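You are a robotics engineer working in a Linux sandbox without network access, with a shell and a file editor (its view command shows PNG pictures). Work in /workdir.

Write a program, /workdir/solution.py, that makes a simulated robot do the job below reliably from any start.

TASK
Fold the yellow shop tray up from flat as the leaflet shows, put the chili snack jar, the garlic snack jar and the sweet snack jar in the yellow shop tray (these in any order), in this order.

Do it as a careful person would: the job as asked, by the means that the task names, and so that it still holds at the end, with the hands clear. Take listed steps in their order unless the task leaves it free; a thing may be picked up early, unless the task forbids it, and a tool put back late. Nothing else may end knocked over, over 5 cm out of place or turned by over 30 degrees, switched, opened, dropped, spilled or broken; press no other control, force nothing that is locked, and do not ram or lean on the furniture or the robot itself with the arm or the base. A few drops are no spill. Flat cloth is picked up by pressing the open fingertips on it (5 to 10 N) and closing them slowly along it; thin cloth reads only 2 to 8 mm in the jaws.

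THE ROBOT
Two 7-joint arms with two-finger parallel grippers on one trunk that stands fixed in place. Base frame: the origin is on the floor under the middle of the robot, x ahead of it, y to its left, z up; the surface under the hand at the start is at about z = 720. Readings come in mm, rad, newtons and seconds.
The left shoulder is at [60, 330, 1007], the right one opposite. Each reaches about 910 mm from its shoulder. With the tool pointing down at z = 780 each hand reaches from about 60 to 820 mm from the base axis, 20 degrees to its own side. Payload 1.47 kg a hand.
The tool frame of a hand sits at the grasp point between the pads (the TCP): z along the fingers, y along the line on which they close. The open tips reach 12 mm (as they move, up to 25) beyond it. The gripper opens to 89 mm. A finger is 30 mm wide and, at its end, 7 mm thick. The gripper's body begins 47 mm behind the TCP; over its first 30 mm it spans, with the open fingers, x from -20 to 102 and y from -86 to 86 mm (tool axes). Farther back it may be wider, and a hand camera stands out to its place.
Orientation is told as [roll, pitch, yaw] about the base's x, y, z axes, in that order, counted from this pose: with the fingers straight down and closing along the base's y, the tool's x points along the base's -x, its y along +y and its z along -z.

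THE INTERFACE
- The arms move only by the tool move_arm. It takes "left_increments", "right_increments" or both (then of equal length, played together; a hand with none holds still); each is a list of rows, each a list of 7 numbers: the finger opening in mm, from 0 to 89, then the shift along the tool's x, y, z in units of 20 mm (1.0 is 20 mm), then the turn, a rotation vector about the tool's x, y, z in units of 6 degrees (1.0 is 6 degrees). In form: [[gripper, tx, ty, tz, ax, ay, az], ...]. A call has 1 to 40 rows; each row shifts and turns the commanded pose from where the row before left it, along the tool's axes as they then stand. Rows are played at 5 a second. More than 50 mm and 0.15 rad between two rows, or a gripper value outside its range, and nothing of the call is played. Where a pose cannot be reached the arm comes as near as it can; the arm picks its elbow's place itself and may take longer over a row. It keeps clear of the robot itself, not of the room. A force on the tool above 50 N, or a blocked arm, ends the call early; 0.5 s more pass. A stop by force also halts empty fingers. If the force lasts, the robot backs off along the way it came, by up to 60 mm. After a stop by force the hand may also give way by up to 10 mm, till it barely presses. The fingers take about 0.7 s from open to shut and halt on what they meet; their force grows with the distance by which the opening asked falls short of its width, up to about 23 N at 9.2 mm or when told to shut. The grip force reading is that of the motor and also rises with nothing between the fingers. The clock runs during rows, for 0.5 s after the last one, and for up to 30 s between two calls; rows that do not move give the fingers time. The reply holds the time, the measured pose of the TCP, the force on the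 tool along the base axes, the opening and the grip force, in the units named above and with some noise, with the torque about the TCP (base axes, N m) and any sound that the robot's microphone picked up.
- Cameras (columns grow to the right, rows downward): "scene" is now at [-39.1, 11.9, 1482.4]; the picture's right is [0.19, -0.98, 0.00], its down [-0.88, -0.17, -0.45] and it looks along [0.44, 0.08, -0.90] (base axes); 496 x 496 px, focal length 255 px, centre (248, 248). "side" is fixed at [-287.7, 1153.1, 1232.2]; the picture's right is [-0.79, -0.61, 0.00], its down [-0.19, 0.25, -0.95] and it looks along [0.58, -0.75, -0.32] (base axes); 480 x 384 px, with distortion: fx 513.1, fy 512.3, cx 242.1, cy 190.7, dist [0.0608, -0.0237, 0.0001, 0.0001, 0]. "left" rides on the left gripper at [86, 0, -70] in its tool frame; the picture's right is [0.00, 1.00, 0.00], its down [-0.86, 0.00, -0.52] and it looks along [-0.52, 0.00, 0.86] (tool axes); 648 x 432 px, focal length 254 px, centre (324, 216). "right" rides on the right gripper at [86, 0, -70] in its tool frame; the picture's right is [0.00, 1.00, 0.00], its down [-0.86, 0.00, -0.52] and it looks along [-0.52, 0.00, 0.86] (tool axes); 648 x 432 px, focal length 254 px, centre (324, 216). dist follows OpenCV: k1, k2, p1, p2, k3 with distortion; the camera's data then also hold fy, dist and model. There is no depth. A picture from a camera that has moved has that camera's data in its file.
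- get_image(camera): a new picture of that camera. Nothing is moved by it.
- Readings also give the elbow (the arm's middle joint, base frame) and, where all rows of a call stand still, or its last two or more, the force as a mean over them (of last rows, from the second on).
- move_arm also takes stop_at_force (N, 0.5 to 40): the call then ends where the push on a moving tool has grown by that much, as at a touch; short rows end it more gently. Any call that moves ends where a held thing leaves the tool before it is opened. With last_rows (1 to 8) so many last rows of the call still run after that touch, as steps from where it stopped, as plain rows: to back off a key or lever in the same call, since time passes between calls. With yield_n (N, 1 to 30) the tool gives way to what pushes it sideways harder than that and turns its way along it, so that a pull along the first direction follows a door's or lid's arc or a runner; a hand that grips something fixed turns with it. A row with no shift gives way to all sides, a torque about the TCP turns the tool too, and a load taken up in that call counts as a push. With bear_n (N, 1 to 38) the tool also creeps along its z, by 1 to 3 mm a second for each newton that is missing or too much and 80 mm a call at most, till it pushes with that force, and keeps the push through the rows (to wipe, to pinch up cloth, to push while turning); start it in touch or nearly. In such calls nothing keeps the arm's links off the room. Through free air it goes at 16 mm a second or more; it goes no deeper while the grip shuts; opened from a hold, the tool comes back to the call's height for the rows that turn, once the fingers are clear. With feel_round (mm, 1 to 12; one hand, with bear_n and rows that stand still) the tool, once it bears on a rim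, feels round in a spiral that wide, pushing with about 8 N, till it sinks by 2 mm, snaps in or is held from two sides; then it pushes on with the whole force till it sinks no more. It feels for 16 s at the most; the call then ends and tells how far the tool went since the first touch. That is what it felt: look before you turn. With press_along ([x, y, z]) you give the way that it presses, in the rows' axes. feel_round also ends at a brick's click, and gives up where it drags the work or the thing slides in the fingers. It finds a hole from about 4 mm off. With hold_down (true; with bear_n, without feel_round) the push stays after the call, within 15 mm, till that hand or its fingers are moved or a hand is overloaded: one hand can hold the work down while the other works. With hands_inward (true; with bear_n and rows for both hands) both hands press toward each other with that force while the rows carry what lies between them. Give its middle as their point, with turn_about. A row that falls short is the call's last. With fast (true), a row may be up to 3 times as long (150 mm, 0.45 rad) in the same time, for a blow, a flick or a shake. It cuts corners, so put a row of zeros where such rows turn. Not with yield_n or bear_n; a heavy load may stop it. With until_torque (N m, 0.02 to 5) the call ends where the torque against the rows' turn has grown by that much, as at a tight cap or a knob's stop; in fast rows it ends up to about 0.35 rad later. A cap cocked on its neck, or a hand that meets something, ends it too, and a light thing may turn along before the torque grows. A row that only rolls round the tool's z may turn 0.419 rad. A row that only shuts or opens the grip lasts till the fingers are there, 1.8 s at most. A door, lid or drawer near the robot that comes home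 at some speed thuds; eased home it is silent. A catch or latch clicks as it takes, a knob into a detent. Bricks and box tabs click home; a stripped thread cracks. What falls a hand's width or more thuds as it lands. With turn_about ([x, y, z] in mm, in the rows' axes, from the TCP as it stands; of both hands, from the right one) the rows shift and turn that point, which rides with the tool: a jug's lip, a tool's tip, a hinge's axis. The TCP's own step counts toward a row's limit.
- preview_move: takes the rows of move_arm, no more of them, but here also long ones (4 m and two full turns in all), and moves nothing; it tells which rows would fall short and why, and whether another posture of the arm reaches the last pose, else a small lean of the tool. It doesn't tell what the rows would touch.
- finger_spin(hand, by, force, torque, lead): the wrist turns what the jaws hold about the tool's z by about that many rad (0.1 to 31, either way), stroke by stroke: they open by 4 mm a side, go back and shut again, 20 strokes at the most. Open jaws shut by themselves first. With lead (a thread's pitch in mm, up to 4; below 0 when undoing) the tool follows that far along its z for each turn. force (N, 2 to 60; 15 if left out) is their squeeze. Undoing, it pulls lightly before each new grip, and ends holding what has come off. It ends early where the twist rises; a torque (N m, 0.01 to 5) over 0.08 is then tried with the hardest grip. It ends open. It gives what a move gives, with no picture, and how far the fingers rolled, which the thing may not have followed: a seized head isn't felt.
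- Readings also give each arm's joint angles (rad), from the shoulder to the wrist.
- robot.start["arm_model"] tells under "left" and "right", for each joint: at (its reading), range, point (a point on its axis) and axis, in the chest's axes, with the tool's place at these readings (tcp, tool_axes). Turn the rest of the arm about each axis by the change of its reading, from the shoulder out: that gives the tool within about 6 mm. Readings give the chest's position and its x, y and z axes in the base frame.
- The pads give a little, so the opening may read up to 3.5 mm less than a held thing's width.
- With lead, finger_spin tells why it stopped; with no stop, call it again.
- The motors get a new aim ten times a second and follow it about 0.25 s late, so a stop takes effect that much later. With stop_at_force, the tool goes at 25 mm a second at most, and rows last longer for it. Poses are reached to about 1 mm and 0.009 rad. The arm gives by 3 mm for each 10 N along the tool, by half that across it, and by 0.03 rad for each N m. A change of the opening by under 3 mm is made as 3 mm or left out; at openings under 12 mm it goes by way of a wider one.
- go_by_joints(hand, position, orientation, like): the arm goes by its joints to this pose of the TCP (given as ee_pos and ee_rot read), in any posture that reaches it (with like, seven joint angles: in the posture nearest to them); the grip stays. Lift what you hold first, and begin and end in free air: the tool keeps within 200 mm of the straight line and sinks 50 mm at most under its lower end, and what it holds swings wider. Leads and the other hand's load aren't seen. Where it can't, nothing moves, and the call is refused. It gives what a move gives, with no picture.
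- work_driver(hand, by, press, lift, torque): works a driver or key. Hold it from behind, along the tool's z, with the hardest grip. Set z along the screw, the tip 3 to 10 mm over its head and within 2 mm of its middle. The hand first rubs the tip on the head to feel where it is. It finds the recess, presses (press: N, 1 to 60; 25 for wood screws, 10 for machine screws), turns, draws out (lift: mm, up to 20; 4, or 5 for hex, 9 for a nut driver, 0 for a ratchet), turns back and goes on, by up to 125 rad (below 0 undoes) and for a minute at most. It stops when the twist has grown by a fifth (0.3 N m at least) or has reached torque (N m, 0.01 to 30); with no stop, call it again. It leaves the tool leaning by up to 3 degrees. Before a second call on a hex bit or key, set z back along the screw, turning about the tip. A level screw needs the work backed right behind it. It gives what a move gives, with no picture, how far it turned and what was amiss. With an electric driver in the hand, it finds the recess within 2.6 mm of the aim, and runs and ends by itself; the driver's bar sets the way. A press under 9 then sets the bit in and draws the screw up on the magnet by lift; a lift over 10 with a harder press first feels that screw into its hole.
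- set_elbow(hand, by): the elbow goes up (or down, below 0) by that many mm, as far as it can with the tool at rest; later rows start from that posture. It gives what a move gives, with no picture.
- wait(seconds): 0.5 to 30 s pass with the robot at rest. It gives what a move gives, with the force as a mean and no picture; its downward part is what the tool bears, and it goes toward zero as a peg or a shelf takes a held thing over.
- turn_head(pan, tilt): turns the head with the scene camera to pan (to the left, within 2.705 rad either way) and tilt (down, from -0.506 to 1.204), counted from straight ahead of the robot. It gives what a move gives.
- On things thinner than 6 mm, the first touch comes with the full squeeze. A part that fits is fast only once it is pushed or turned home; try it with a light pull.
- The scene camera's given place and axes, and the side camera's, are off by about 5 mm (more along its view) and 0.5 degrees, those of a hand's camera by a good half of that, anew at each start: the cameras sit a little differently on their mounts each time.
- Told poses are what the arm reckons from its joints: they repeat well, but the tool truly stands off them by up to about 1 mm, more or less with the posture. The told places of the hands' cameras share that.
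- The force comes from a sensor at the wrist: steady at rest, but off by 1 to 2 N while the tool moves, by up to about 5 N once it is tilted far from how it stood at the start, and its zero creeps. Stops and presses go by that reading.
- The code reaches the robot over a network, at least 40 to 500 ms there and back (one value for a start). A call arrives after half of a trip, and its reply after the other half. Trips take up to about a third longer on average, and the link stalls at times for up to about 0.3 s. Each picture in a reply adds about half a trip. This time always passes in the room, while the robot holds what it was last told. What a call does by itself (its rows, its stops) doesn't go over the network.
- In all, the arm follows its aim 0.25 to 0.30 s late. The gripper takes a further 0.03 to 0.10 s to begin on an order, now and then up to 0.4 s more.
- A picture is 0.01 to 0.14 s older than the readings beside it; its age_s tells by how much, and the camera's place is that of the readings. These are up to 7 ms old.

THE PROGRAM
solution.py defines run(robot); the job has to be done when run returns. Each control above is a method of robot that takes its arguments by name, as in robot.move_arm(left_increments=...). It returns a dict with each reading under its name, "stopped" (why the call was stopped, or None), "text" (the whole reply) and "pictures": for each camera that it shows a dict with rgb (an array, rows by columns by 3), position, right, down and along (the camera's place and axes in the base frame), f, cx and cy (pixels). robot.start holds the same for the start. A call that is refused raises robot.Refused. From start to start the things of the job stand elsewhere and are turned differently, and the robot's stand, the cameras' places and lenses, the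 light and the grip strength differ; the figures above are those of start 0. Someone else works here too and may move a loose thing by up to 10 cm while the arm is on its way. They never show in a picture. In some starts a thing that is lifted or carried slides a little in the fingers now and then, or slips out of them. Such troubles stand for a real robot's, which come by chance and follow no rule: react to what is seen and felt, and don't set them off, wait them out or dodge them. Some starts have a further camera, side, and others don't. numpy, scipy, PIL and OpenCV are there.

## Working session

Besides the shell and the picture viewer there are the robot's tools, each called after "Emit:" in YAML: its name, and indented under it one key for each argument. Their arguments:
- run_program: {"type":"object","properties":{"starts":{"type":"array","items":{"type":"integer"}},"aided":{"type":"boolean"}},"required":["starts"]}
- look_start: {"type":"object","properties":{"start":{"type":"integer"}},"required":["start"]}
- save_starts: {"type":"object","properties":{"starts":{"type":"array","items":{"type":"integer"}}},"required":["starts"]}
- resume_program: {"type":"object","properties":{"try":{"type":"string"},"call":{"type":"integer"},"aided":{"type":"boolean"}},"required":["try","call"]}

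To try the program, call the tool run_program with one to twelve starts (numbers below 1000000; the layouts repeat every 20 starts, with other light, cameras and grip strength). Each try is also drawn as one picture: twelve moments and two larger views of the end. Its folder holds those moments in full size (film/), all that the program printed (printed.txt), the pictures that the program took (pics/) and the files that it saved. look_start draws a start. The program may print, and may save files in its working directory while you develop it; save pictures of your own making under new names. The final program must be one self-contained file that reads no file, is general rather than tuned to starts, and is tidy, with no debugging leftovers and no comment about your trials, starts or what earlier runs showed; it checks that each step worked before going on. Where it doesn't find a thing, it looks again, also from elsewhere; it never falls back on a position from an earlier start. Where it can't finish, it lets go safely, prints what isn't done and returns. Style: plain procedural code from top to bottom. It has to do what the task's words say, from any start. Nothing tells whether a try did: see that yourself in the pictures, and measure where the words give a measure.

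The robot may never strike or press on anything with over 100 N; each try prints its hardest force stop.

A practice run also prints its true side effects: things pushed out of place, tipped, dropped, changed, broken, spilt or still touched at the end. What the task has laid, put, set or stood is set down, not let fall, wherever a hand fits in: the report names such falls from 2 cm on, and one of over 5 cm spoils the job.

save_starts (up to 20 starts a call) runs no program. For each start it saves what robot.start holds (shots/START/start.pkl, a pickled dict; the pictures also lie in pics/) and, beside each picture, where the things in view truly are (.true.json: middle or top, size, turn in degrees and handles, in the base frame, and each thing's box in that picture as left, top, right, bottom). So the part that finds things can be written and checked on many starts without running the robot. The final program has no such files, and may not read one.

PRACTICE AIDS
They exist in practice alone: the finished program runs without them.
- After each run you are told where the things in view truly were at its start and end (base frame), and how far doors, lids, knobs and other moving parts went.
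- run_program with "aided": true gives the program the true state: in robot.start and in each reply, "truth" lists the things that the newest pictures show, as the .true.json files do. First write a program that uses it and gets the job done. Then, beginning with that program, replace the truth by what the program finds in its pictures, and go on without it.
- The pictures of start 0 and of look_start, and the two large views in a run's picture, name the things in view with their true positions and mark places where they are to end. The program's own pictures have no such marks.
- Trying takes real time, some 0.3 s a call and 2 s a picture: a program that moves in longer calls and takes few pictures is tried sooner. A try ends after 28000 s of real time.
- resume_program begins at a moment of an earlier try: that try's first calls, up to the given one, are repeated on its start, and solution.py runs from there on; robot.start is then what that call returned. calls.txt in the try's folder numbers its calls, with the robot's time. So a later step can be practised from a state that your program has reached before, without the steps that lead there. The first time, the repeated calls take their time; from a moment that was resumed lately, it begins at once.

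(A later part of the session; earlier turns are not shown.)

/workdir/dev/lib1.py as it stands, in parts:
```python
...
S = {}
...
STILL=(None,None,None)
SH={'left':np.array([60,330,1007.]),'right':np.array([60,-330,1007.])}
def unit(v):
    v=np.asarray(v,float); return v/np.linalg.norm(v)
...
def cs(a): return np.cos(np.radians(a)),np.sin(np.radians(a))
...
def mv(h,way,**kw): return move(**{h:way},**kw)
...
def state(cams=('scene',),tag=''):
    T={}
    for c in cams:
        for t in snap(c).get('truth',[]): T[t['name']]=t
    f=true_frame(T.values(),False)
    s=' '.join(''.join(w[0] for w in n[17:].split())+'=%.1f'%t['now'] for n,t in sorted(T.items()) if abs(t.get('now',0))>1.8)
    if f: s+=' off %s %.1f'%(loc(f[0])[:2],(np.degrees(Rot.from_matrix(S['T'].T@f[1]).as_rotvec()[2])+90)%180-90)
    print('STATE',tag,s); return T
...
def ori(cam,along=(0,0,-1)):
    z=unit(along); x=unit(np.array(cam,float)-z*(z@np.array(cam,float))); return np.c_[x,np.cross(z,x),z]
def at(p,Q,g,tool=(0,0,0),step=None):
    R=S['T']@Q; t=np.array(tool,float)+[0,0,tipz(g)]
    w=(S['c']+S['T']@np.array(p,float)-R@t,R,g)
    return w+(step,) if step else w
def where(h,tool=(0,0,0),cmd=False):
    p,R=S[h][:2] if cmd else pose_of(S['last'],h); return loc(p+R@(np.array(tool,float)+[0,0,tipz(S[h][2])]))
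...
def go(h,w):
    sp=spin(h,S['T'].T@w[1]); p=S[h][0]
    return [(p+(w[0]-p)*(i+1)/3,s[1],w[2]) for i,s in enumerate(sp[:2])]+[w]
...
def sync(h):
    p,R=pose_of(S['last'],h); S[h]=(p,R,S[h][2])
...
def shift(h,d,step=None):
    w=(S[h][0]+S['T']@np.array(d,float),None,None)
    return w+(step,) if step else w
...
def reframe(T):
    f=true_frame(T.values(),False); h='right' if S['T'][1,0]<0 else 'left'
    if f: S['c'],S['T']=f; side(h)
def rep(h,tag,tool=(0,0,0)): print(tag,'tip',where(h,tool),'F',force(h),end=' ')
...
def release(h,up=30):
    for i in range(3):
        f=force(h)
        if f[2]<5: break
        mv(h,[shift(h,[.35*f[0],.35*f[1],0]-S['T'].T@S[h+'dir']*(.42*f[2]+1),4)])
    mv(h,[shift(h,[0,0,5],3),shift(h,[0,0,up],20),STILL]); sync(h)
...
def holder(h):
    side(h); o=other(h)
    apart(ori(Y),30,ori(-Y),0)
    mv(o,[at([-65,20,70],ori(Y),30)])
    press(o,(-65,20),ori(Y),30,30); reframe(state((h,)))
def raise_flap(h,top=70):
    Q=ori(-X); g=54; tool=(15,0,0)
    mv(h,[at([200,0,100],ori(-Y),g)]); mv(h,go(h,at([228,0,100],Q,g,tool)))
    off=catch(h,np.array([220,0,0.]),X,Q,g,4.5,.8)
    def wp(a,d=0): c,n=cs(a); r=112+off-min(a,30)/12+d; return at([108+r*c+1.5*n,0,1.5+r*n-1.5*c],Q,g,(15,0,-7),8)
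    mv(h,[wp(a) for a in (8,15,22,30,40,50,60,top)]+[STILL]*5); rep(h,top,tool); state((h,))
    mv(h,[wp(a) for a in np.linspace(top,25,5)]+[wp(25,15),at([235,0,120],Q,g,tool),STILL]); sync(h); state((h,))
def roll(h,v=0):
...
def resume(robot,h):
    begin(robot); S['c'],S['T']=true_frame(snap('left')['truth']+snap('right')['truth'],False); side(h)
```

Emit:
run_program:
  starts: [1,2,9,11]
  aided: true

```text
start 1: the program ran to its end; ended at 157 s after 72 calls; force stops 1, the hardest at 50 N; side effects: shop tray is still touched; shop tray left front ear is still touched; picture: runs/027_start1/film.png
truly, at the start (base frame, mm): yellow shop tray middle [503.0, 183.0, 721.0], turned -84.0 degrees; chili snack jar middle [553.0, -129.0, 758.0], turned -83.0 degrees; yellow shop tray inside top [507.0, 183.0, 723.0], turned -84.0 degrees; garlic snack jar middle [466.0, -139.0, 758.0], turned -83.0 degrees; sweet snack jar middle [378.0, -150.0, 758.0], turned -83.0 degrees; jar board middle [466.0, -139.0, 726.0], turned -83.0 degrees; yellow shop tray right inner wall middle [522.0, -11.0, 721.0], turned to -0.0 degrees (shut 90.0, open 0.0); yellow shop tray right wall top middle [519.0, 19.0, 721.0], turned to -0.0 degrees (shut 90.0, open 0.0); yellow shop tray front wall middle [421.0, 175.0, 721.0], turned to -0.0 degrees (shut 90.0, open 0.0); yellow shop tray right front ear middle [435.0, 46.0, 721.0], turned to 0.0 degrees (shut 90.0, open 0.0); yellow shop tray left front ear middle [409.0, 304.0, 721.0], turned to -0.0 degrees (shut 90.0, open 0.0); yellow shop tray right outer wall middle [516.0, 48.0, 721.0], turned to 0.0 degrees (shut 90.0, open 0.0); yellow shop tray left outer wall middle [490.0, 317.0, 721.0],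 turned to 0.0 degrees (shut 90.0, open 0.0); yellow shop tray left wall top middle [487.0, 347.0, 721.0], turned to -0.0 degrees (shut 90.0, open 0.0); yellow shop tray back wall middle [586.0, 191.0, 721.0], turned to -0.0 degrees (shut 90.0, open 0.0); yellow shop tray left inner wall middle [485.0, 376.0, 721.0], turned to -0.0 degrees (shut 90.0, open 0.0)
truly, at the end (base frame, mm): yellow shop tray middle [448.0, 178.0, 721.0], turned -101.0 degrees; chili snack jar middle [553.0, -129.0, 758.0], turned -83.0 degrees; yellow shop tray inside top [452.0, 177.0, 723.0], turned -101.0 degrees; garlic snack jar middle [466.0, -139.0, 758.0], turned -83.0 degrees; sweet snack jar middle [378.0, -150.0, 758.0], turned -83.0 degrees; yellow shop tray left front ear middle [420.0, 315.0, 747.0], turned to 12.7 degrees (shut 90.0, open 0.0); yellow shop tray front wall middle [390.0, 189.0, 748.0], turned to 84.5 degrees (shut 90.0, open 0.0); yellow shop tray right front ear middle [365.0, 62.0, 747.0], turned to -0.9 degrees (shut 90.0, open 0.0); yellow shop tray right outer wall middle [422.0, 45.0, 722.0], turned to 0.6 degrees (shut 90.0, open 0.0); yellow shop tray left outer wall middle [474.0, 310.0, 722.0], turned to 0.1 degrees (shut 90.0, open 0.0); yellow shop tray left wall top middle [479.0, 340.0, 722.0], turned to 1.1 degrees (shut 90.0, open 0.0); yellow shop tray back wall middle [510.0, 166.0, 747.0], turned to 75.4 degrees (shut 90.0, open 0.0); yellow shop tray right wall top middle [416.0, 16.0, 722.0], turned to 0.2 degrees (shut 90.0, open 0.0); yellow shop tray left inner wall middle [485.0, 369.0, 722.0], turned to 0.0 degrees (shut 90.0, open 0.0); yellow shop tray right back ear middle [485.0, 39.0, 746.0], turned to -1.1 degrees (shut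 90.0, open 0.0); yellow shop tray left back ear middle [507.0, 277.0, 752.0], turned to 81.8 degrees (shut 90.0, open 0.0)
truly, parts that move: yellow shop tray right inner wall turns from 90 (shut) to 0 (open) degrees: -0 at the start, -0 to -0 on the way, -0 at the end; yellow shop tray right wall top turns from 90 (shut) to 0 (open) degrees: -0 at the start, -0 to 0.2 on the way, 0.2 at the end; yellow shop tray front wall turns from 90 (shut) to 0 (open) degrees: -0 at the start, -0 to 134.7 on the way, 84.5 at the end; yellow shop tray right front ear turns from 90 (shut) to 0 (open) degrees: 0 at the start, -0.9 to 0 on the way, -0.9 at the end; yellow shop tray left front ear turns from 90 (shut) to 0 (open) degrees: -0 at the start, -0.9 to 12.7 on the way, 12.7 at the end; yellow shop tray right outer wall turns from 90 (shut) to 0 (open) degrees: 0 at the start, 0 to 0.6 on the way, 0.6 at the end; yellow shop tray left outer wall turns from 90 (shut) to 0 (open) degrees: 0 at the start, 0 to 0.2 on the way, 0.1 at the end; yellow shop tray left wall top turns from 90 (shut) to 0 (open) degrees: -0 at the start, -0 to 1.1 on the way, 1.1 at the end
[-164.6    6.4    1.6] [0.  3.3 9.8] [-26.7 -96.5   0. ] -3.5469034873501073 STATE   off [ 4.5 43.3] 6.2
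[-165.3    5.4    2.1] [-0.   2.8 11.2] [ -4.5 -43.3   0. ] -6.233960605597574 STATE   off [ 1.2 21.8] 3.4
[-164.9    5.2    2.4] [-0.5  3.4  8.1] [ -1.2 -21.8   0. ] -3.3674090000255035 STATE   off [-0.2 12.6] 1.5
press right [-99.7  45.8   3. ] [-4.7  3.9 41.9] 39.6 [ 15.  23.   0. 118.  -0.  39.  19.] [  58.   34.   -4.  112.    4.   34. -132.]
STATE   off [0. 0.] 0.0
table tip [ -45.  -115.3    0.4] F [ 0.1 -0.2  0.1] in tip [ -44.3 -108.6    5. ] F [ 0.5 -9.  -0.9] 
two tip [   4.9 -106.9    1.2] F [ 3.4 -8.8 -1.1] STATE  bw=7.0 off [0.7 2.2] 0.6
30 tip [ -19.1 -102.5   17.9] F [  1.7 -10.3  -2. ] STATE  bw=22.6 off [0.7 2.4] 0.9
135.5 tip [-20.6 -23.5  33.6] F [-0.3 -7.2  2.6] STATE  bw=135.9 lbe=-2.6 rbe=-2.7 off [0.7 2.4] 0.9
STATE  bw=81.1 off [-0.5  2.4] 0.7
press left [-26.   36.    2.2] [-1.8 -4.6 39. ] 90.7 [ 11.  16.   3. 144.  -2.  20.  20.] [  64.   23.    0.  117.    0.   39. -120.]
STATE  bw=81.1 off [0. 0.] 0.0
table tip [  35.8 -116.6    0.7] F [ 0.3 -0.   0.1] in tip [  35.1 -109.     0.5] F [ 1.2 -9.8  0. ] 
two tip [  84.3 -105.2    1.5] F [ 3.1 -7.9 -1.4] STATE  bw=81.1 fw=7.1 off [0.8 2.5] 1.2
30 tip [  61.2 -100.9   16.9] F [-0.  -7.3 -3.2] STATE  bw=81.1 fw=23.8 off [0.8 2.7] 1.2
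135.5 tip [ 59.4 -21.3  35.8] F [ 0.  -5.   1.1] STATE  bw=81.1 fw=134.5 off [1.  2.7] 1.2
STATE  bw=81.1 fw=79.9 off [0.5 1.8] 1.2
press right [-65.7  21.    2.5] [-4.   4.  33.6] 139.0 [  2. -14.  -5. 152.  -2.  42.   4.] [  55.   38.   -2.  102.    2.   39. -133.]
STATE  bw=81.1 fw=79.9 off [ 0.4 -0. ] -0.1
ear tip [ 84.  -23.7   7. ] F [0.8 0.7 0. ] STATE  bw=80.5 fw=79.9 lbe=151.0 off [-0.3  1. ] 0.5
STATE  bw=75.4 fw=79.9 lbe=82.0 off [-0.3  1. ] 0.5
  NOTE 156.6 ['stopped in row 29 (right hand): the force on the tool passed its limit at 50 N (the readings are from after the stop); the commanded pose is now the m']

start 2: the program ran to its end; ended at 152 s after 68 calls; force stops 1, the hardest at 50 N; side effects: shop tray is still touched; shop tray left front ear is still touched; picture: runs/027_start2/film.png
truly, at the start (base frame, mm): yellow shop tray middle [579.0, 276.0, 721.0], turned -82.0 degrees; chili snack jar middle [660.0, -43.0, 758.0], turned -86.0 degrees; yellow shop tray inside top [583.0, 277.0, 723.0], turned -82.0 degrees; garlic snack jar middle [573.0, -50.0, 758.0], turned -86.0 degrees; sweet snack jar middle [485.0, -56.0, 758.0], turned -86.0 degrees; jar board middle [573.0, -50.0, 726.0], turned -86.0 degrees; yellow shop tray right inner wall middle [606.0, 84.0, 721.0], turned to -0.0 degrees (shut 90.0, open 0.0); yellow shop tray right front ear middle [516.0, 137.0, 721.0], turned to 0.0 degrees (shut 90.0, open 0.0); yellow shop tray right wall top middle [602.0, 113.0, 721.0], turned to -0.0 degrees (shut 90.0, open 0.0); yellow shop tray front wall middle [497.0, 265.0, 721.0], turned to -0.0 degrees (shut 90.0, open 0.0); yellow shop tray right outer wall middle [598.0, 143.0, 721.0], turned to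 0.0 degrees (shut 90.0, open 0.0); dish cloth middle [481.0, -351.0, 723.0], its own corners [[544.0, -407.0, 721.0], [545.0, -400.0, 723.0], [542.0, -400.0, 724.0], [539.0, -405.0, 725.0]], 27% lying open; yellow shop tray left front ear middle [480.0, 393.0, 721.0], turned to -0.0 degrees (shut 90.0, open 0.0); food container middle [660.0, -340.0, 746.0], turned 94.0 degrees; yellow shop tray right back ear middle [678.0, 159.0, 721.0], turned to -0.0 degrees (shut 90.0, open 0.0); yellow shop tray left outer wall middle [560.0, 410.0, 721.0], turned to 0.0 degrees (shut 90.0, open 0.0)
truly, at the end (base frame, mm): yellow shop tray middle [543.0, 265.0, 721.0], turned -94.0 degrees; chili snack jar middle [660.0, -43.0, 758.0], turned -86.0 degrees; yellow shop tray inside top [547.0, 265.0, 723.0], turned -94.0 degrees; garlic snack jar middle [573.0, -50.0, 758.0], turned -86.0 degrees; sweet snack jar middle [485.0, -56.0, 758.0], turned -86.0 degrees; yellow shop tray left front ear middle [513.0, 387.0, 748.0], turned to 54.2 degrees (shut 90.0, open 0.0); yellow shop tray front wall middle [485.0, 270.0, 748.0], turned to 85.6 degrees (shut 90.0, open 0.0); yellow shop tray left outer wall middle [553.0, 400.0, 722.0], turned to 0.0 degrees (shut 90.0, open 0.0); yellow shop tray left wall top middle [555.0, 430.0, 722.0], turned to 0.6 degrees (shut 90.0, open 0.0); yellow shop tray right front ear middle [475.0, 140.0, 747.0], turned to -1.1 degrees (shut 90.0, open 0.0); yellow shop tray left inner wall middle [557.0, 459.0, 722.0], turned to 0.0 degrees (shut 90.0, open 0.0); yellow shop tray right outer wall middle [533.0, 131.0, 722.0], turned to 0.0 degrees (shut 90.0, open 0.0); yellow shop tray left back ear middle [590.0, 369.0, 752.0], turned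 to 85.3 degrees (shut 90.0, open 0.0); yellow shop tray back wall middle [607.0, 261.0, 747.0], turned to 74.4 degrees (shut 90.0, open 0.0); yellow shop tray right back ear middle [597.0, 132.0, 746.0], turned to -1.2 degrees (shut 90.0, open 0.0); yellow shop tray right wall top middle [531.0, 101.0, 722.0], turned to 0.1 degrees (shut 90.0, open 0.0)
truly, parts that move: yellow shop tray right inner wall turns from 90 (shut) to 0 (open) degrees: -0 at the start, -0 to -0 on the way, -0 at the end; yellow shop tray right front ear turns from 90 (shut) to 0 (open) degrees: 0 at the start, -3.3 to 0 on the way, -1.1 at the end; yellow shop tray right wall top turns from 90 (shut) to 0 (open) degrees: -0 at the start, -0 to 0.1 on the way, 0.1 at the end; yellow shop tray front wall turns from 90 (shut) to 0 (open) degrees: -0 at the start, -0 to 136.2 on the way, 85.6 at the end; yellow shop tray right outer wall turns from 90 (shut) to 0 (open) degrees: 0 at the start, 0 to 0.2 on the way, 0 at the end; yellow shop tray left front ear turns from 90 (shut) to 0 (open) degrees: -0 at the start, -3.3 to 54.9 on the way, 54.2 at the end; yellow shop tray right back ear turns from 90 (shut) to 0 (open) degrees: -0 at the start, -2.9 to -0 on the way, -1.2 at the end; yellow shop tray left outer wall turns from 90 (shut) to 0 (open) degrees: 0 at the start, 0 to 0.3 on the way, 0 at the end
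[-165.3    5.3    1.9] [-0.3  3.8  8.9] [-21.  -65.3   0. ] -5.9948033074515905 STATE   off [ 2.9 24.9] 3.9
[-165.9    4.5    2.3] [1.2 2.3 9.7] [ -2.9 -24.9   0. ] -3.8795486155498224 STATE   off [-0.2 11.8] 1.2
press right [-101.1   46.4    3.4] [-2.9  1.2 36.6] 32.4 [ 32.  43. -34.  93.  29.  53. -10.] [  45.   56.    8.   71.   -9.   52. -128.]
STATE   off [ 0.4 -0.2] -0.1
table tip [ -43.8 -116.6    0.1] F [0.2 0.3 1.5] in tip [ -42.7 -108.7    4.4] F [ 0.6 -8.9 -0.9] 
two tip [   5.6 -106.9    1.6] F [ 1.5 -9.5 -1.2] STATE  bw=6.3 off [1.1 2.3] 0.8
30 tip [ -18.5 -102.8   18.7] F [  2.9 -11.   -1.4] STATE  bw=21.3 fw=2.4 off [1.1 2.5] 0.8
135.5 tip [-20.4 -24.   33.6] F [ 0.6 -5.9  1.7] STATE  bw=135.4 lbe=-1.9 rbe=-1.9 off [1.1 2.5] 0.8
STATE  bw=80.7 off [0.1 2.4] 0.8
press left [-24.4  36.3   2.5] [ 0.2 -5.6 40.4] 85.0 [ 19.  29. -17. 122.  17.  30.  -8.] [  51.   47.   12.   78.  -10.   56. -119.]
STATE  bw=80.7 off [0. 0.] 0.0
table tip [  36.7 -117.4    1.5] F [0.4 0.2 0.4] in tip [  34.7 -107.9    0.8] F [ 1.6 -9.5  0.7] 
two tip [  83.7 -104.9    1.8] F [ 2.3 -8.6 -1.8] STATE  bw=80.7 fw=6.7 off [1.2 2.1] 0.8
30 tip [  60.5 -101.1   15.7] F [ 0.8 -9.2 -2.5] STATE  bw=80.7 fw=22.1 off [1.2 2.3] 0.8
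135.5 tip [ 59.7 -19.6  36.3] F [ 0.5 -5.6  2.6] STATE  bw=80.7 fw=135.8 lfe=-2.5 rfe=-2.5 off [1.2 2.5] 1.1
STATE  bw=80.7 fw=80.9 off [1.1 1.7] 1.0
press right [-66.2  18.9   3.2] [-1.9  0.3 31. ] 134.3 [ 13.   9. -27. 127.   6.  45. -12.] [  48.   68.    5.   47.   -5.   63. -132.]
STATE  bw=80.7 fw=80.9 off [0. 0.] 0.0
ear tip [ 82.7 -23.2   6.8] F [0.3 0.8 0.1] STATE  bw=78.7 fw=80.8 lbe=156.9 off [0.9 3.3] 1.4
STATE  bw=74.4 fw=80.8 lbe=85.5 off [1.1 3.3] 1.3
  NOTE 151.9 ['stopped in row 29 (right hand): the force on the tool passed its limit at 50 N (the readings are from after the stop); the commanded pose is now the m']

start 9: the program ran to its end; ended at 208 s after 88 calls; force stops 1, the hardest at 50 N; side effects: shop tray is still touched; picture: runs/027_start9/film.png
truly, at the start (base frame, mm): yellow shop tray middle [486.0, 192.0, 721.0], turned -119.0 degrees; chili snack jar middle [607.0, -94.0, 758.0], turned -90.0 degrees; yellow shop tray inside top [490.0, 191.0, 723.0], turned -119.0 degrees; garlic snack jar middle [519.0, -95.0, 758.0], turned -90.0 degrees; sweet snack jar middle [431.0, -96.0, 758.0], turned -90.0 degrees; jar board middle [519.0, -95.0, 726.0], turned -90.0 degrees; yellow shop tray front wall middle [413.0, 233.0, 721.0], turned to -0.0 degrees (shut 90.0, open 0.0); yellow shop tray right back ear middle [496.0, 39.0, 721.0], turned to -0.0 degrees (shut 90.0, open 0.0); yellow shop tray right inner wall middle [393.0, 22.0, 721.0], turned to -0.0 degrees (shut 90.0, open 0.0); yellow shop tray right front ear middle [352.0, 118.0, 721.0], turned to 0.0 degrees (shut 90.0, open 0.0); yellow shop tray right wall top middle [407.0, 48.0, 721.0], turned to -0.0 degrees (shut 90.0, open 0.0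); yellow shop tray left front ear middle [477.0, 345.0, 721.0], turned to -0.0 degrees (shut 90.0, open 0.0); food container middle [610.0, -390.0, 746.0], turned 94.0 degrees; yellow shop tray right outer wall middle [421.0, 74.0, 721.0], turned to 0.0 degrees (shut 90.0, open 0.0); dish cloth middle [431.0, -401.0, 723.0], its own corners [[494.0, -457.0, 721.0], [495.0, -450.0, 723.0], [492.0, -450.0, 724.0], [489.0, -455.0, 725.0]], 27% lying open; yellow shop tray left outer wall middle [551.0, 311.0, 721.0], turned to 0.0 degrees (shut 90.0, open 0.0)
truly, at the end (base frame, mm): yellow shop tray middle [527.0, 254.0, 721.0], turned -79.0 degrees; chili snack jar middle [607.0, -94.0, 758.0], turned -90.0 degrees; yellow shop tray inside top [531.0, 255.0, 723.0], turned -79.0 degrees; garlic snack jar middle [519.0, -95.0, 758.0], turned -90.0 degrees; sweet snack jar middle [431.0, -96.0, 758.0], turned -90.0 degrees; yellow shop tray right front ear middle [498.0, 117.0, 747.0], turned to 12.8 degrees (shut 90.0, open 0.0); yellow shop tray left front ear middle [449.0, 370.0, 747.0], turned to 14.7 degrees (shut 90.0, open 0.0); yellow shop tray left outer wall middle [501.0, 387.0, 722.0], turned to 0.3 degrees (shut 90.0, open 0.0); yellow shop tray left back ear middle [545.0, 366.0, 752.0], turned to 87.1 degrees (shut 90.0, open 0.0); yellow shop tray front wall middle [467.0, 243.0, 748.0], turned to 80.9 degrees (shut 90.0, open 0.0); yellow shop tray right outer wall middle [553.0, 122.0, 722.0], turned to 0.2 degrees (shut 90.0, open 0.0); yellow shop tray left wall top middle [495.0, 416.0, 722.0], turned to 1.1 degrees (shut 90.0, open 0.0); yellow shop tray right wall top middle [559.0, 92.0, 722.0], turned to 1.1 degrees (shut 90.0, open 0.0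); yellow shop tray back wall middle [589.0, 266.0, 747.0], turned to 75.0 degrees (shut 90.0, open 0.0); yellow shop tray left inner wall middle [490.0, 445.0, 723.0], turned to 0.0 degrees (shut 90.0, open 0.0); yellow shop tray right inner wall middle [564.0, 64.0, 722.0], turned to -0.0 degrees (shut 90.0, open 0.0)
truly, parts that move: yellow shop tray front wall turns from 90 (shut) to 0 (open) degrees: -0 at the start, -0 to 134.5 on the way, 80.9 at the end; yellow shop tray right back ear turns from 90 (shut) to 0 (open) degrees: -0 at the start, -2.9 to -0 on the way, -1.2 at the end; yellow shop tray right inner wall turns from 90 (shut) to 0 (open) degrees: -0 at the start, -0 to -0 on the way, -0 at the end; yellow shop tray right front ear turns from 90 (shut) to 0 (open) degrees: 0 at the start, -0.6 to 26.8 on the way, 12.8 at the end; yellow shop tray right wall top turns from 90 (shut) to 0 (open) degrees: -0 at the start, -0 to 1.3 on the way, 1.1 at the end; yellow shop tray left front ear turns from 90 (shut) to 0 (open) degrees: -0 at the start, -0.6 to 30.9 on the way, 14.7 at the end; yellow shop tray right outer wall turns from 90 (shut) to 0 (open) degrees: 0 at the start, -1.3 to 0.5 on the way, 0.2 at the end; yellow shop tray left outer wall turns from 90 (shut) to 0 (open) degrees: 0 at the start, -1.5 to 0.4 on the way, 0.3 at the end
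876726736817 STATE   off [ 7.6 22.1] -4.4
[-164.8    5.5    2.1] [0.7 2.9 9.3] [ -7.6 -22.1   0. ] 4.417619592382366 STATE   off [ 1.6 12.6] -0.6
[-165.     4.4    1.9] [0.  3.3 7.2] [ -1.6 -12.6   0. ] 0.6321640111411142 STATE   off [0.1 7.6] -0.1
press right [-100.5   46.4    2.1] [-3.3  2.2 38.4] 45.3 [ 30.  31. -22. 108.  16.  44.   1.] [  41.   44.   13.   96.  -14.   42. -120.]
STATE   off [0. 0.] 0.0
table tip [ -43.8 -117.2    0.1] F [ 0.4 -0.6  1.1] in tip [ -43.1 -108.     4.3] F [ 0.2 -9.6 -0.9] 
two tip [   5.9 -106.3    1.9] F [ 2.3 -9.  -1.4] STATE  bw=6.8 off [1.1 2.2] 0.9
30 tip [ -18.4 -102.1   18.6] F [  2.  -11.4  -1.5] STATE  bw=23.2 fw=2.0 off [1.3 2.2] 0.9
135.5 tip [-20.4 -23.3  33.8] F [ 1.4 -6.   1.8] STATE  bw=135.4 lbe=-2.0 rbe=-2.0 off [1.3 2.2] 0.9
STATE  bw=80.7 off [0.1 2. ] 0.5
press left [-25.4  34.2   2.1] [-1.4 -5.  39.6] 103.7 [ 27.  22. -19. 135.  17.  24.  -3.] [  46.   35.   19.  100.  -14.   47. -111.]
STATE  bw=80.7 off [0.  0.2] 0.2
table tip [  36.3 -117.2   -0.3] F [-0.  -0.2 -0.1] in tip [  34.9 -110.1   -0.3] F [ 0.5 -9.6 -0.5] 
two tip [  84.3 -106.3    0.6] F [ 1.8 -7.5 -1.6] STATE  bw=80.7 fw=7.0 off [1.1 2.4] 1.0
30 tip [  60.6 -102.    16.6] F [-0.6 -7.9 -3.5] STATE  bw=80.7 fw=24.6 off [1.1 2.6] 1.3
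135.5 tip [ 59.7 -21.2  36.1] F [-0.2 -4.5  0.3] STATE  bw=80.7 fw=134.3 off [1.1 2.8] 1.3
STATE  bw=80.7 fw=79.9 off [1.1 1.8] 1.3
press right [-66.2  20.6   1.9] [-3.7  2.1 33.5] 158.3 [ 22.  -3. -31. 141.  -3.  42.  -3.] [  41.   50.   16.   82.  -16.   49. -122.]
STATE  bw=80.7 fw=79.9 off [0.  0.2] 0.0
ear tip [ 82.8 -23.7   5.8] F [0.5 0.4 0.5] STATE  bw=79.2 fw=79.8 lbe=156.2 off [1.  2.3] 1.0
STATE  bw=75.0 fw=79.8 lbe=87.4 off [1.  2.3] 1.0
ear tip [102.5  18.9   9.5] F [36.6 -4.   5.2] STATE  bw=75.0 fw=96.6 lbe=87.2 lfe=30.9 off [-24.5 -22. ] -12.8
STATE  bw=75.0 fw=79.9 lfe=14.9 off [-22.8 -22.5] -13.2
  NOTE 183.9 ['stopped in row 2 (right hand): the held thing left the tool; the commanded pose is now the measured one']
press left [-64.9  20.5   2.7] [-1.1 -3.4 33.2] 197.9 [ 26.  18. -22. 139.  17.  24.  -7.] [  30.   34.   20.   91.  -13.   57. -130.]
STATE  bw=75.0 fw=79.9 lbe=87.2 lfe=14.8 off [20.4 22.3] -13.5
ear tip [101.9  -6.7   4.1] F [29.1  5.8  8. ] STATE  bw=75.0 fw=97.2 lbe=87.1 lfe=14.8 rfe=26.7 off [-29.1  25.5] 17.0
  NOTE 207.6 ['stopped in row 4 (left hand): the force on the tool passed its limit at 50 N (the readings are from after the stop); the commanded pose is now the mea']

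start 11: the program ran to its end; ended at 143 s after 67 calls; force stops 1, the hardest at 50 N; side effects: shop tray is still touched; shop tray left back ear is still touched; picture: runs/027_start11/film.png
truly, at the start (base frame, mm): yellow shop tray middle [340.0, 194.0, 721.0], turned -66.0 degrees; chili snack jar middle [459.0, -94.0, 758.0], turned -75.0 degrees; yellow shop tray inside top [344.0, 196.0, 723.0], turned -66.0 degrees; garlic snack jar middle [374.0, -116.0, 758.0], turned -75.0 degrees; sweet snack jar middle [289.0, -139.0, 758.0], turned -75.0 degrees; yellow shop tray back wall middle [416.0, 228.0, 721.0], turned to -0.0 degrees (shut 90.0, open 0.0); yellow shop tray right back ear middle [468.0, 109.0, 721.0], turned to -0.0 degrees (shut 90.0, open 0.0); yellow shop tray left back ear middle [362.0, 346.0, 721.0], turned to 0.0 degrees (shut 90.0, open 0.0); jar board middle [374.0, -116.0, 726.0], turned -75.0 degrees; shop tray leaflet middle [656.0, 19.0, 853.0], turned -90.0 degrees; yellow shop tray right outer wall middle [395.0, 71.0, 721.0], turned to 0.0 degrees (shut 90.0, open 0.0); wide bowl middle [712.0, 323.0, 761.0], turned 90.0 degrees; yellow shop tray left outer wall middle [285.0, 317.0, 721.0], turned to 0.0 degrees (shut 90.0, open 0.0); yellow shop tray right wall top middle [407.0, 44.0, 721.0], turned to -0.0 degrees (shut 90.0, open 0.0); yellow shop tray right inner wall middle [419.0, 17.0, 721.0], turned to -0.0 degrees (shut 90.0, open 0.0); pastry wrapper middle [712.0, 314.0, 730.0], its own corners [[741.0, 304.0, 732.0], [725.0, 340.0, 728.0], [686.0, 327.0, 726.0], [703.0, 284.0, 730.0]], 100% lying open
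truly, at the end (base frame, mm): yellow shop tray middle [358.0, 224.0, 721.0], turned -84.0 degrees; chili snack jar middle [459.0, -94.0, 758.0], turned -75.0 degrees; yellow shop tray inside top [362.0, 225.0, 723.0], turned -84.0 degrees; garlic snack jar middle [374.0, -116.0, 758.0], turned -75.0 degrees; sweet snack jar middle [289.0, -139.0, 758.0], turned -75.0 degrees; yellow shop tray left back ear middle [386.0, 351.0, 747.0], turned to 42.0 degrees (shut 90.0, open 0.0); yellow shop tray left outer wall middle [344.0, 359.0, 722.0], turned to 0.1 degrees (shut 90.0, open 0.0); yellow shop tray left wall top middle [341.0, 388.0, 722.0], turned to 1.1 degrees (shut 90.0, open 0.0); yellow shop tray front wall middle [298.0, 218.0, 748.0], turned to 80.8 degrees (shut 90.0, open 0.0); yellow shop tray right outer wall middle [372.0, 90.0, 722.0], turned to 0.6 degrees (shut 90.0, open 0.0); yellow shop tray right front ear middle [311.0, 89.0, 746.0], turned to -1.2 degrees (shut 90.0, open 0.0); yellow shop tray left inner wall middle [337.0, 417.0, 722.0], turned to 0.0 degrees (shut 90.0, open 0.0); yellow shop tray back wall middle [415.0, 230.0, 748.0], turned to 87.8 degrees (shut 90.0, open 0.0); yellow shop tray right back ear middle [430.0, 102.0, 747.0], turned to -1.1 degrees (shut 90.0, open 0.0); yellow shop tray right wall top middle [376.0, 60.0, 722.0], turned to 0.2 degrees (shut 90.0, open 0.0); yellow shop tray left front ear middle [284.0, 347.0, 746.0], turned to -1.2 degrees (shut 90.0, open 0.0)
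truly, parts that move: yellow shop tray back wall turns from 90 (shut) to 0 (open) degrees: -0 at the start, -0 to 136.6 on the way, 87.8 at the end; yellow shop tray right back ear turns from 90 (shut) to 0 (open) degrees: -0 at the start, -4.2 to -0 on the way, -1.1 at the end; yellow shop tray left back ear turns from 90 (shut) to 0 (open) degrees: 0 at the start, -4.2 to 42.5 on the way, 42 at the end; yellow shop tray right outer wall turns from 90 (shut) to 0 (open) degrees: 0 at the start, 0 to 0.6 on the way, 0.6 at the end; yellow shop tray left outer wall turns from 90 (shut) to 0 (open) degrees: 0 at the start, 0 to 0.1 on the way, 0.1 at the end; yellow shop tray right wall top turns from 90 (shut) to 0 (open) degrees: -0 at the start, -0 to 0.2 on the way, 0.2 at the end; yellow shop tray right inner wall turns from 90 (shut) to 0 (open) degrees: -0 at the start, -0 to -0 on the way, -0 at the end; yellow shop tray left wall top turns from 90 (shut) to 0 (open) degrees: -0 at the start, -0 to 1.1 on the way, 1.1 at the end
[-165.1    0.1    2.4] [ 0.6 -5.8 16.2] [-33.8  31.1   0. ] -22.03971296880559 STATE   off [  9.3 -21.5] 7.3
[-165.6   -0.4    2.6] [-0.4 -2.4  5.6] [-9.3 21.5  0. ] -7.2545834741312945 STATE   off [  3.4 -12.5] 1.9
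[-165.1    0.2    3.3] [0.7 0.3 1.2] [-3.4 12.5  0. ] -1.8807563499049564 STATE   off [ 0.6 -6.2] 0.6
press right [-100.5   45.7    3.4] [-5.6  4.9 39.7] 41.7 [ 31.  14. -16. 132.   7.  35.  12.] [  69.   32.   -9.  116.    9.   32. -129.]
STATE   off [ 0.2 -0. ] -0.0
table tip [ -45.3 -115.5    0.6] F [0.1 0.3 0.1] in tip [ -44.2 -108.6    5. ] F [ 0.8 -9.3 -1.4] 
two tip [   4.9 -106.6    1.4] F [ 2.3 -9.8 -1.6] STATE  bw=7.7 off [0.9 2.4] 0.8
30 tip [ -19.  -101.7   18.3] F [  1.4 -10.8  -1.6] STATE  bw=24.4 off [0.9 2.6] 1.1
135.5 tip [-19.9 -23.7  33. ] F [-0.3 -7.   1.9] STATE  bw=136.0 lbe=-2.7 rbe=-2.7 off [0.9 2.6] 1.1
STATE  bw=81.2 off [-0.3  3.2] 0.7
press left [-24.7  36.8   2.5] [-1.2 -5.9 40.3] 91.6 [ 24.   9. -10. 155.   5.  16.  13.] [  76.   23.   -6.  117.    3.   40. -114.]
STATE  bw=81.2 off [0.  0.8] 0.0
table tip [  36.4 -117.2    1. ] F [-0.6  0.   0.1] in tip [  35.3 -109.3    1. ] F [ 0.1 -9.6 -0.8] 
two tip [  84.9 -105.5    1.8] F [ 2.9 -8.  -1.4] STATE  bw=81.1 fw=7.2 off [0.9 2.1] 1.2
30 tip [  61.  -101.1   17.3] F [ 0.6 -8.4 -3. ] STATE  bw=81.1 fw=24.5 off [0.9 2.1] 1.2
135.5 tip [ 59.3 -20.3  36.1] F [ 0.6 -5.5  2.5] STATE  bw=81.1 fw=135.8 lfe=-2.4 rfe=-2.4 off [1.  2.5] 1.4
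STATE  bw=81.1 fw=80.9 off [0.9 1. ] 1.2
press right [-64.5  20.3   3.5] [-5.6  3.6 34.6] 138.3 [ 11. -26. -19. 161. -12.  44.   6.] [  67.   36.   -8.  105.    8.   38. -130.]
STATE  bw=81.1 fw=80.9 off [ 0.6 -0. ] 0.0
  NOTE 142.8 ['stopped in row 19 (right hand): the force on the tool passed its limit at 50 N (the readings are from after the stop); the commanded pose is now the m']
```

```bash
cd /workdir && grep -n "" runs/027_start1/calls.txt | sed -n 58,72p; cat >> dev/lib1.py <<'EOF'
def ear(h,s,top=148,wait=2):
    Q=ori(-Y)
    def wp(a,w=13.5):
        c,n=cs(a); d=np.array([c,-s*n,0]); m=np.array([-n,-s*c,0])
        return at(np.array([105,60.5*s,w])+(34+max(0,a-110)/6)*d-m*(1.5+13*abs(n)+15*abs(c)),Q,0,step=9 if w<30 else 25)
    mv(h,[wp(-16,70),wp(-16,18)[:3]+(20,)]+[wp(a,np.interp(a,[90,130],[18,13])) for a in np.linspace(0,top,12)]+[STILL]*(5*wait)); rep(h,'ear'); state((h,))
    mv(h,[wp(a,np.interp(a,[90,130],[18,13])) for a in np.linspace(top,65,5)]+[wp(65,70)]); state((h,))
EOF
cat > dev/e23.py <<'EOF'
def run(robot):
    resume(robot,'left'); state(('left',))
    ear('left',-1); ear('left',1); release('right',80)
    holder('right'); ear('right',-1); ear('right',1)
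    raise_flap('right'); roll('right')
EOF
cat dev/lib1.py dev/e23.py > solution.py
```

```text
58:58 126.5 s move_arm
59:59 127.5 s move_arm
60:60 129.8 s move_arm
61:61 129.8 s get_image
62:62 132.3 s move_arm
63:63 133.5 s move_arm
64:64 135.0 s move_arm
65:65 136.8 s move_arm
66:66 139.0 s move_arm
67:67 139.1 s get_image
68:68 146.0 s move_arm
69:69 146.1 s get_image
70:70 149.9 s move_arm
71:71 150.1 s get_image
72:72 156.6 s move_arm
```

Emit:
resume_program:
  try: "027_start1"
  call: 66
  aided: true

```text
start 1: the program ran to its end; ended at 250 s after 56 calls; force stops 0; side effects: shop tray is still touched; picture: runs/028_start1/film.png
truly, at the start (base frame, mm): yellow shop tray middle [503.0, 183.0, 721.0], turned -84.0 degrees; chili snack jar middle [553.0, -129.0, 758.0], turned -83.0 degrees; yellow shop tray inside top [507.0, 183.0, 723.0], turned -84.0 degrees; garlic snack jar middle [466.0, -139.0, 758.0], turned -83.0 degrees; sweet snack jar middle [378.0, -150.0, 758.0], turned -83.0 degrees; jar board middle [466.0, -139.0, 726.0], turned -83.0 degrees; yellow shop tray right inner wall middle [522.0, -11.0, 721.0], turned to -0.0 degrees (shut 90.0, open 0.0); yellow shop tray right wall top middle [519.0, 19.0, 721.0], turned to -0.0 degrees (shut 90.0, open 0.0); yellow shop tray front wall middle [421.0, 175.0, 721.0], turned to -0.0 degrees (shut 90.0, open 0.0); yellow shop tray right front ear middle [435.0, 46.0, 721.0], turned to 0.0 degrees (shut 90.0, open 0.0); yellow shop tray left front ear middle [409.0, 304.0, 721.0], turned to -0.0 degrees (shut 90.0, open 0.0); yellow shop tray right outer wall middle [516.0, 48.0, 721.0], turned to 0.0 degrees (shut 90.0, open 0.0); yellow shop tray left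 outer wall middle [490.0, 317.0, 721.0], turned to 0.0 degrees (shut 90.0, open 0.0); yellow shop tray left wall top middle [487.0, 347.0, 721.0], turned to -0.0 degrees (shut 90.0, open 0.0); yellow shop tray back wall middle [586.0, 191.0, 721.0], turned to -0.0 degrees (shut 90.0, open 0.0); yellow shop tray left inner wall middle [485.0, 376.0, 721.0], turned to -0.0 degrees (shut 90.0, open 0.0)
truly, at the end (base frame, mm): yellow shop tray middle [418.0, 207.0, 721.0], turned -85.0 degrees; chili snack jar middle [553.0, -129.0, 758.0], turned -83.0 degrees; yellow shop tray inside top [422.0, 207.0, 723.0], turned -85.0 degrees; garlic snack jar middle [466.0, -139.0, 758.0], turned -83.0 degrees; sweet snack jar middle [378.0, -150.0, 758.0], turned -83.0 degrees; yellow shop tray left back ear middle [445.0, 319.0, 751.0], turned to 79.9 degrees (shut 90.0, open 0.0); yellow shop tray right inner wall middle [429.0, 88.0, 784.0], turned to 62.6 degrees (shut 90.0, open 0.0); yellow shop tray left front ear middle [372.0, 312.0, 751.0], turned to 79.7 degrees (shut 90.0, open 0.0); yellow shop tray back wall middle [479.0, 212.0, 748.0], turned to 80.1 degrees (shut 90.0, open 0.0); yellow shop tray left outer wall middle [406.0, 341.0, 722.0], turned to 0.0 degrees (shut 90.0, open 0.0); yellow shop tray right wall top middle [430.0, 66.0, 767.0], turned to 33.2 degrees (shut 90.0, open 0.0); yellow shop tray right front ear middle [391.0, 95.0, 751.0], turned to 80.6 degrees (shut 90.0, open 0.0); yellow shop tray right back ear middle [464.0, 102.0, 751.0], turned to 80.6 degrees (shut 90.0, open 0.0); yellow shop tray right outer wall middle [429.0, 83.0, 743.0], turned to 52.1 degrees (shut 90.0, open 0.0); yellow shop tray front wall middle [357.0,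 201.0, 748.0], turned to 80.0 degrees (shut 90.0, open 0.0); yellow shop tray left wall top middle [404.0, 371.0, 722.0], turned to -0.0 degrees (shut 90.0, open 0.0)
truly, parts that move: yellow shop tray right inner wall turns from 90 (shut) to 0 (open) degrees: -0 at the start, -0 to 112.4 on the way, 62.6 at the end; yellow shop tray right wall top turns from 90 (shut) to 0 (open) degrees: -0 at the start, -0 to 65.4 on the way, 33.2 at the end; yellow shop tray front wall turns from 90 (shut) to 0 (open) degrees: -0 at the start, -0 to 134.7 on the way, 80 at the end; yellow shop tray right front ear turns from 90 (shut) to 0 (open) degrees: 0 at the start, -0.9 to 145.4 on the way, 80.6 at the end; yellow shop tray left front ear turns from 90 (shut) to 0 (open) degrees: -0 at the start, -0.9 to 143.6 on the way, 79.7 at the end; yellow shop tray right outer wall turns from 90 (shut) to 0 (open) degrees: 0 at the start, 0 to 93.3 on the way, 52.1 at the end; yellow shop tray left outer wall turns from 90 (shut) to 0 (open) degrees: 0 at the start, 0 to 0.2 on the way, 0 at the end; yellow shop tray left wall top turns from 90 (shut) to 0 (open) degrees: -0 at the start, -0 to -0 on the way, -0 at the end
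 0.4 0.2] STATE  bw=79.1 fw=79.9 lbe=144.0 off [0. 0.] 0.0
STATE  bw=78.2 fw=79.9 lbe=79.9 off [0. 0.] 0.0
ear tip [82.  20.3 12.6] F [ 0.6 -0.8  0.4] STATE  bw=78.2 fw=78.8 lbe=79.9 lfe=143.6 off [0. 0.] 0.0
STATE  bw=78.2 fw=77.3 lbe=79.9 lfe=79.8 off [0. 0.] 0.0
press left [-64.8  20.2   2.6] [-0.8 -3.5 32.1] 177.3 [  7.  10.   2. 149.  -1.  20.  15.] [  49.   21.   -3.  109.    1.   50. -139.]
STATE  bw=78.2 fw=77.3 lbe=79.9 lfe=79.8 off [-1.  -0.3] -0.2
ear tip [ 81.8 -21.6  13.9] F [0.7 0.3 0. ] STATE  bw=78.2 fw=77.9 lbe=79.9 lfe=79.8 rfe=145.4 off [0. 0.] 0.0
STATE  bw=78.2 fw=77.2 lbe=79.9 lfe=79.8 rfe=80.6 off [0. 0.] 0.0
ear tip [81.3 21.7 12.6] F [ 0.6 -0.9  0.1] STATE  bw=78.5 fw=77.2 lbe=79.9 lfe=79.7 rbe=145.3 rfe=80.6 off [0. 0.] 0.0
STATE  bw=78.0 fw=77.2 lbe=79.9 lfe=79.7 rbe=80.6 rfe=80.6 off [0. 0.] 0.0
table tip [226.7 -29.9   0.6] F [ 0.6 -0.2  0. ] in tip [222.2 -29.    1.8] F [4.9 0.3 0.1] 
two tip [221.9  28.8   3.4] F [4.2 1.4 0.3] STATE  bw=78.0 fw=77.2 lbe=79.9 lfe=79.7 rfe=80.6 row=3.5 rwt=2.2 off [0.  0.2] 0.0
70 tip [146.4  -0.2 100.1] F [1.5 0.3 0. ] STATE  bw=77.8 fw=77.1 lbe=79.9 lfe=79.7 rbe=81.3 rfe=80.9 riw=8.3 row=62.3 rwt=9.2 off [0.  0.2] 0.0
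STATE  bw=77.8 fw=77.1 lbe=79.9 lfe=79.7 rbe=80.6 off [-0.   0.4] 0.2
up tip [147.1  -0.2  96.6] F [ 1.7 -0.  -0.3] 53.2 STATE  bw=77.6 fw=76.8 lbe=79.9 lfe=79.7 rbe=88.3 rfe=88.2 riw=6.3 row=85.6 rwt=7.2 off [0.  0.2] 0.0
160 tip [99.6 -0.5 66.4] F [1.7 0.1 2.3] 53.5 STATE  bw=77.5 fw=76.7 lbe=79.9 lfe=79.7 rbe=104.2 rfe=103.3 riw=12.9 row=93.2 rwt=59.8 off [0.  0.2] 0.0
52 tip [89.8 -0.4 54.4] F [1.3 0.6 2.9] 54.5 STATE  bw=77.5 fw=77.3 lbe=79.9 lfe=79.7 rbe=104.8 rfe=105.1 riw=22.3 row=93.3 rwt=65.4 off [0.  0.2] 0.0
38 tip [88.4 -0.5 41.8] F [-0.4 -0.7  4.4] 49.5 STATE  bw=77.5 fw=77.2 lbe=79.9 lfe=79.7 rbe=99.8 rfe=101.3 riw=53.3 row=92.3 rwt=58.3 off [0.  0.2] 0.0
26 tip [91.3 -0.1 31.5] F [ 0.6 -0.4  7.6] 40.0 STATE  bw=77.6 fw=77.3 lbe=79.9 lfe=79.7 rbe=95.7 rfe=95.7 riw=87.5 row=91.5 rwt=51.8 off [0.  0.2] 0.0
16 tip [95.3  0.  30.6] F [ 7.1 -7.3 24.1] 31.2 STATE  bw=78.1 fw=78.0 lbe=79.9 lfe=79.7 rbe=93.5 rfe=93.5 riw=104.0 row=91.1 rwt=48.2 off [0.  0.2] 0.0
shut tip [100.7   1.5  25.5] F [ 8.2 -6.8 26. ] 18.5 STATE  bw=79.2 fw=79.2 lbe=79.9 lfe=79.7 rbe=89.4 rfe=89.4 riw=112.4 row=89.4 rwt=50.8 off [0.  0.4] 0.2
open tip [104.1   0.   90.9] F [ 0.8 -0.3 -0.2] 30.0 STATE  bw=80.1 fw=80.0 lbe=79.9 lfe=79.7 rbe=80.7 rfe=80.6 riw=62.6 row=52.1 rwt=33.2 off [0.1 0.6] 0.0
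```

```bash
cd /workdir && cat runs/028_start1/printed.txt
```

```text
STATE  bw=81.1 fw=79.9 off [0. 0.] 0.0
ear tip [ 82.  -21.1  13.7] F [0.4 0.4 0.2] STATE  bw=79.1 fw=79.9 lbe=144.0 off [0. 0.] 0.0
STATE  bw=78.2 fw=79.9 lbe=79.9 off [0. 0.] 0.0
ear tip [82.  20.3 12.6] F [ 0.6 -0.8  0.4] STATE  bw=78.2 fw=78.8 lbe=79.9 lfe=143.6 off [0. 0.] 0.0
STATE  bw=78.2 fw=77.3 lbe=79.9 lfe=79.8 off [0. 0.] 0.0
press left [-64.8  20.2   2.6] [-0.8 -3.5 32.1] 177.3 [  7.  10.   2. 149.  -1.  20.  15.] [  49.   21.   -3.  109.    1.   50. -139.]
STATE  bw=78.2 fw=77.3 lbe=79.9 lfe=79.8 off [-1.  -0.3] -0.2
ear tip [ 81.8 -21.6  13.9] F [0.7 0.3 0. ] STATE  bw=78.2 fw=77.9 lbe=79.9 lfe=79.8 rfe=145.4 off [0. 0.] 0.0
STATE  bw=78.2 fw=77.2 lbe=79.9 lfe=79.8 rfe=80.6 off [0. 0.] 0.0
ear tip [81.3 21.7 12.6] F [ 0.6 -0.9  0.1] STATE  bw=78.5 fw=77.2 lbe=79.9 lfe=79.7 rbe=145.3 rfe=80.6 off [0. 0.] 0.0
STATE  bw=78.0 fw=77.2 lbe=79.9 lfe=79.7 rbe=80.6 rfe=80.6 off [0. 0.] 0.0
table tip [226.7 -29.9   0.6] F [ 0.6 -0.2  0. ] in tip [222.2 -29.    1.8] F [4.9 0.3 0.1] 
two tip [221.9  28.8   3.4] F [4.2 1.4 0.3] STATE  bw=78.0 fw=77.2 lbe=79.9 lfe=79.7 rfe=80.6 row=3.5 rwt=2.2 off [0.  0.2] 0.0
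70 tip [146.4  -0.2 100.1] F [1.5 0.3 0. ] STATE  bw=77.8 fw=77.1 lbe=79.9 lfe=79.7 rbe=81.3 rfe=80.9 riw=8.3 row=62.3 rwt=9.2 off [0.  0.2] 0.0
STATE  bw=77.8 fw=77.1 lbe=79.9 lfe=79.7 rbe=80.6 off [-0.   0.4] 0.2
up tip [147.1  -0.2  96.6] F [ 1.7 -0.  -0.3] 53.2 STATE  bw=77.6 fw=76.8 lbe=79.9 lfe=79.7 rbe=88.3 rfe=88.2 riw=6.3 row=85.6 rwt=7.2 off [0.  0.2] 0.0
160 tip [99.6 -0.5 66.4] F [1.7 0.1 2.3] 53.5 STATE  bw=77.5 fw=76.7 lbe=79.9 lfe=79.7 rbe=104.2 rfe=103.3 riw=12.9 row=93.2 rwt=59.8 off [0.  0.2] 0.0
52 tip [89.8 -0.4 54.4] F [1.3 0.6 2.9] 54.5 STATE  bw=77.5 fw=77.3 lbe=79.9 lfe=79.7 rbe=104.8 rfe=105.1 riw=22.3 row=93.3 rwt=65.4 off [0.  0.2] 0.0
38 tip [88.4 -0.5 41.8] F [-0.4 -0.7  4.4] 49.5 STATE  bw=77.5 fw=77.2 lbe=79.9 lfe=79.7 rbe=99.8 rfe=101.3 riw=53.3 row=92.3 rwt=58.3 off [0.  0.2] 0.0
26 tip [91.3 -0.1 31.5] F [ 0.6 -0.4  7.6] 40.0 STATE  bw=77.6 fw=77.3 lbe=79.9 lfe=79.7 rbe=95.7 rfe=95.7 riw=87.5 row=91.5 rwt=51.8 off [0.  0.2] 0.0
16 tip [95.3  0.  30.6] F [ 7.1 -7.3 24.1] 31.2 STATE  bw=78.1 fw=78.0 lbe=79.9 lfe=79.7 rbe=93.5 rfe=93.5 riw=104.0 row=91.1 rwt=48.2 off [0.  0.2] 0.0
shut tip [100.7   1.5  25.5] F [ 8.2 -6.8 26. ] 18.5 STATE  bw=79.2 fw=79.2 lbe=79.9 lfe=79.7 rbe=89.4 rfe=89.4 riw=112.4 row=89.4 rwt=50.8 off [0.  0.4] 0.2
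open tip [104.1   0.   90.9] F [ 0.8 -0.3 -0.2] 30.0 STATE  bw=80.1 fw=80.0 lbe=79.9 lfe=79.7 rbe=80.7 rfe=80.6 riw=62.6 row=52.1 rwt=33.2 off [0.1 0.6] 0.0
```

```bash
cd /workdir && cat runs/028_start1/calls.txt | tail -32; cat >> dev/lib1.py <<'EOF'
def brace(h,u=-108,N=20):
    Q=ori(-X)
    mv(h,[at([-120,0,110],ori(Y),30)]); mv(h,go(h,at([u,0,100],Q,89))+[at([u,0,60],Q,89),STILL]); sync(h)
    mv(h,[shift(h,[0,0,-14],1.5)],stop_at_force=4); rep(h,'ears'); state((h,)); w=where(h)[2]
    mv(h,[at([u,0,w-1.5-(w-48.5)*t],Q,89-25*t) for t in np.linspace(0,1,8)]+[STILL]*2); rep(h,'ears'); state((h,))
    d=SH[h]-S[h][0]; d[2]=0; d=unit(0.38*unit(d)-Z); S[h+'dir']=d
    mv(h,[STILL]*5,bear_n=N,hold_down=True,press_along=list(map(float,S[h][1].T@d))); rep(h,'ears'); sync(h); reframe(state((h,)))
EOF
cat > dev/e24.py <<'EOF'
def run(robot):
    resume(robot,'right'); state(('right',))
    release('left',80); brace('left'); roll('right')
EOF
cat dev/lib1.py dev/e24.py > solution.py
```

```text
91 198.1 s move_arm
92 198.2 s get_image
93 201.2 s move_arm
94 201.3 s get_image
95 202.8 s move_arm
96 205.8 s move_arm
97 207.6 s move_arm
98 209.2 s move_arm
99 211.2 s move_arm
100 214.3 s move_arm
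101 214.4 s get_image
102 219.8 s move_arm
103 219.9 s get_image
104 224.4 s move_arm
105 224.5 s get_image
106 229.2 s move_arm
107 233.4 s move_arm
108 233.5 s get_image
109 236.8 s move_arm
110 236.9 s get_image
111 238.6 s move_arm
112 238.7 s get_image
113 240.2 s move_arm
114 240.2 s get_image
115 242.1 s move_arm
116 242.2 s get_image
117 244.0 s move_arm
118 244.1 s get_image
119 246.4 s move_arm
120 246.5 s get_image
121 249.7 s move_arm
122 249.8 s get_image
```

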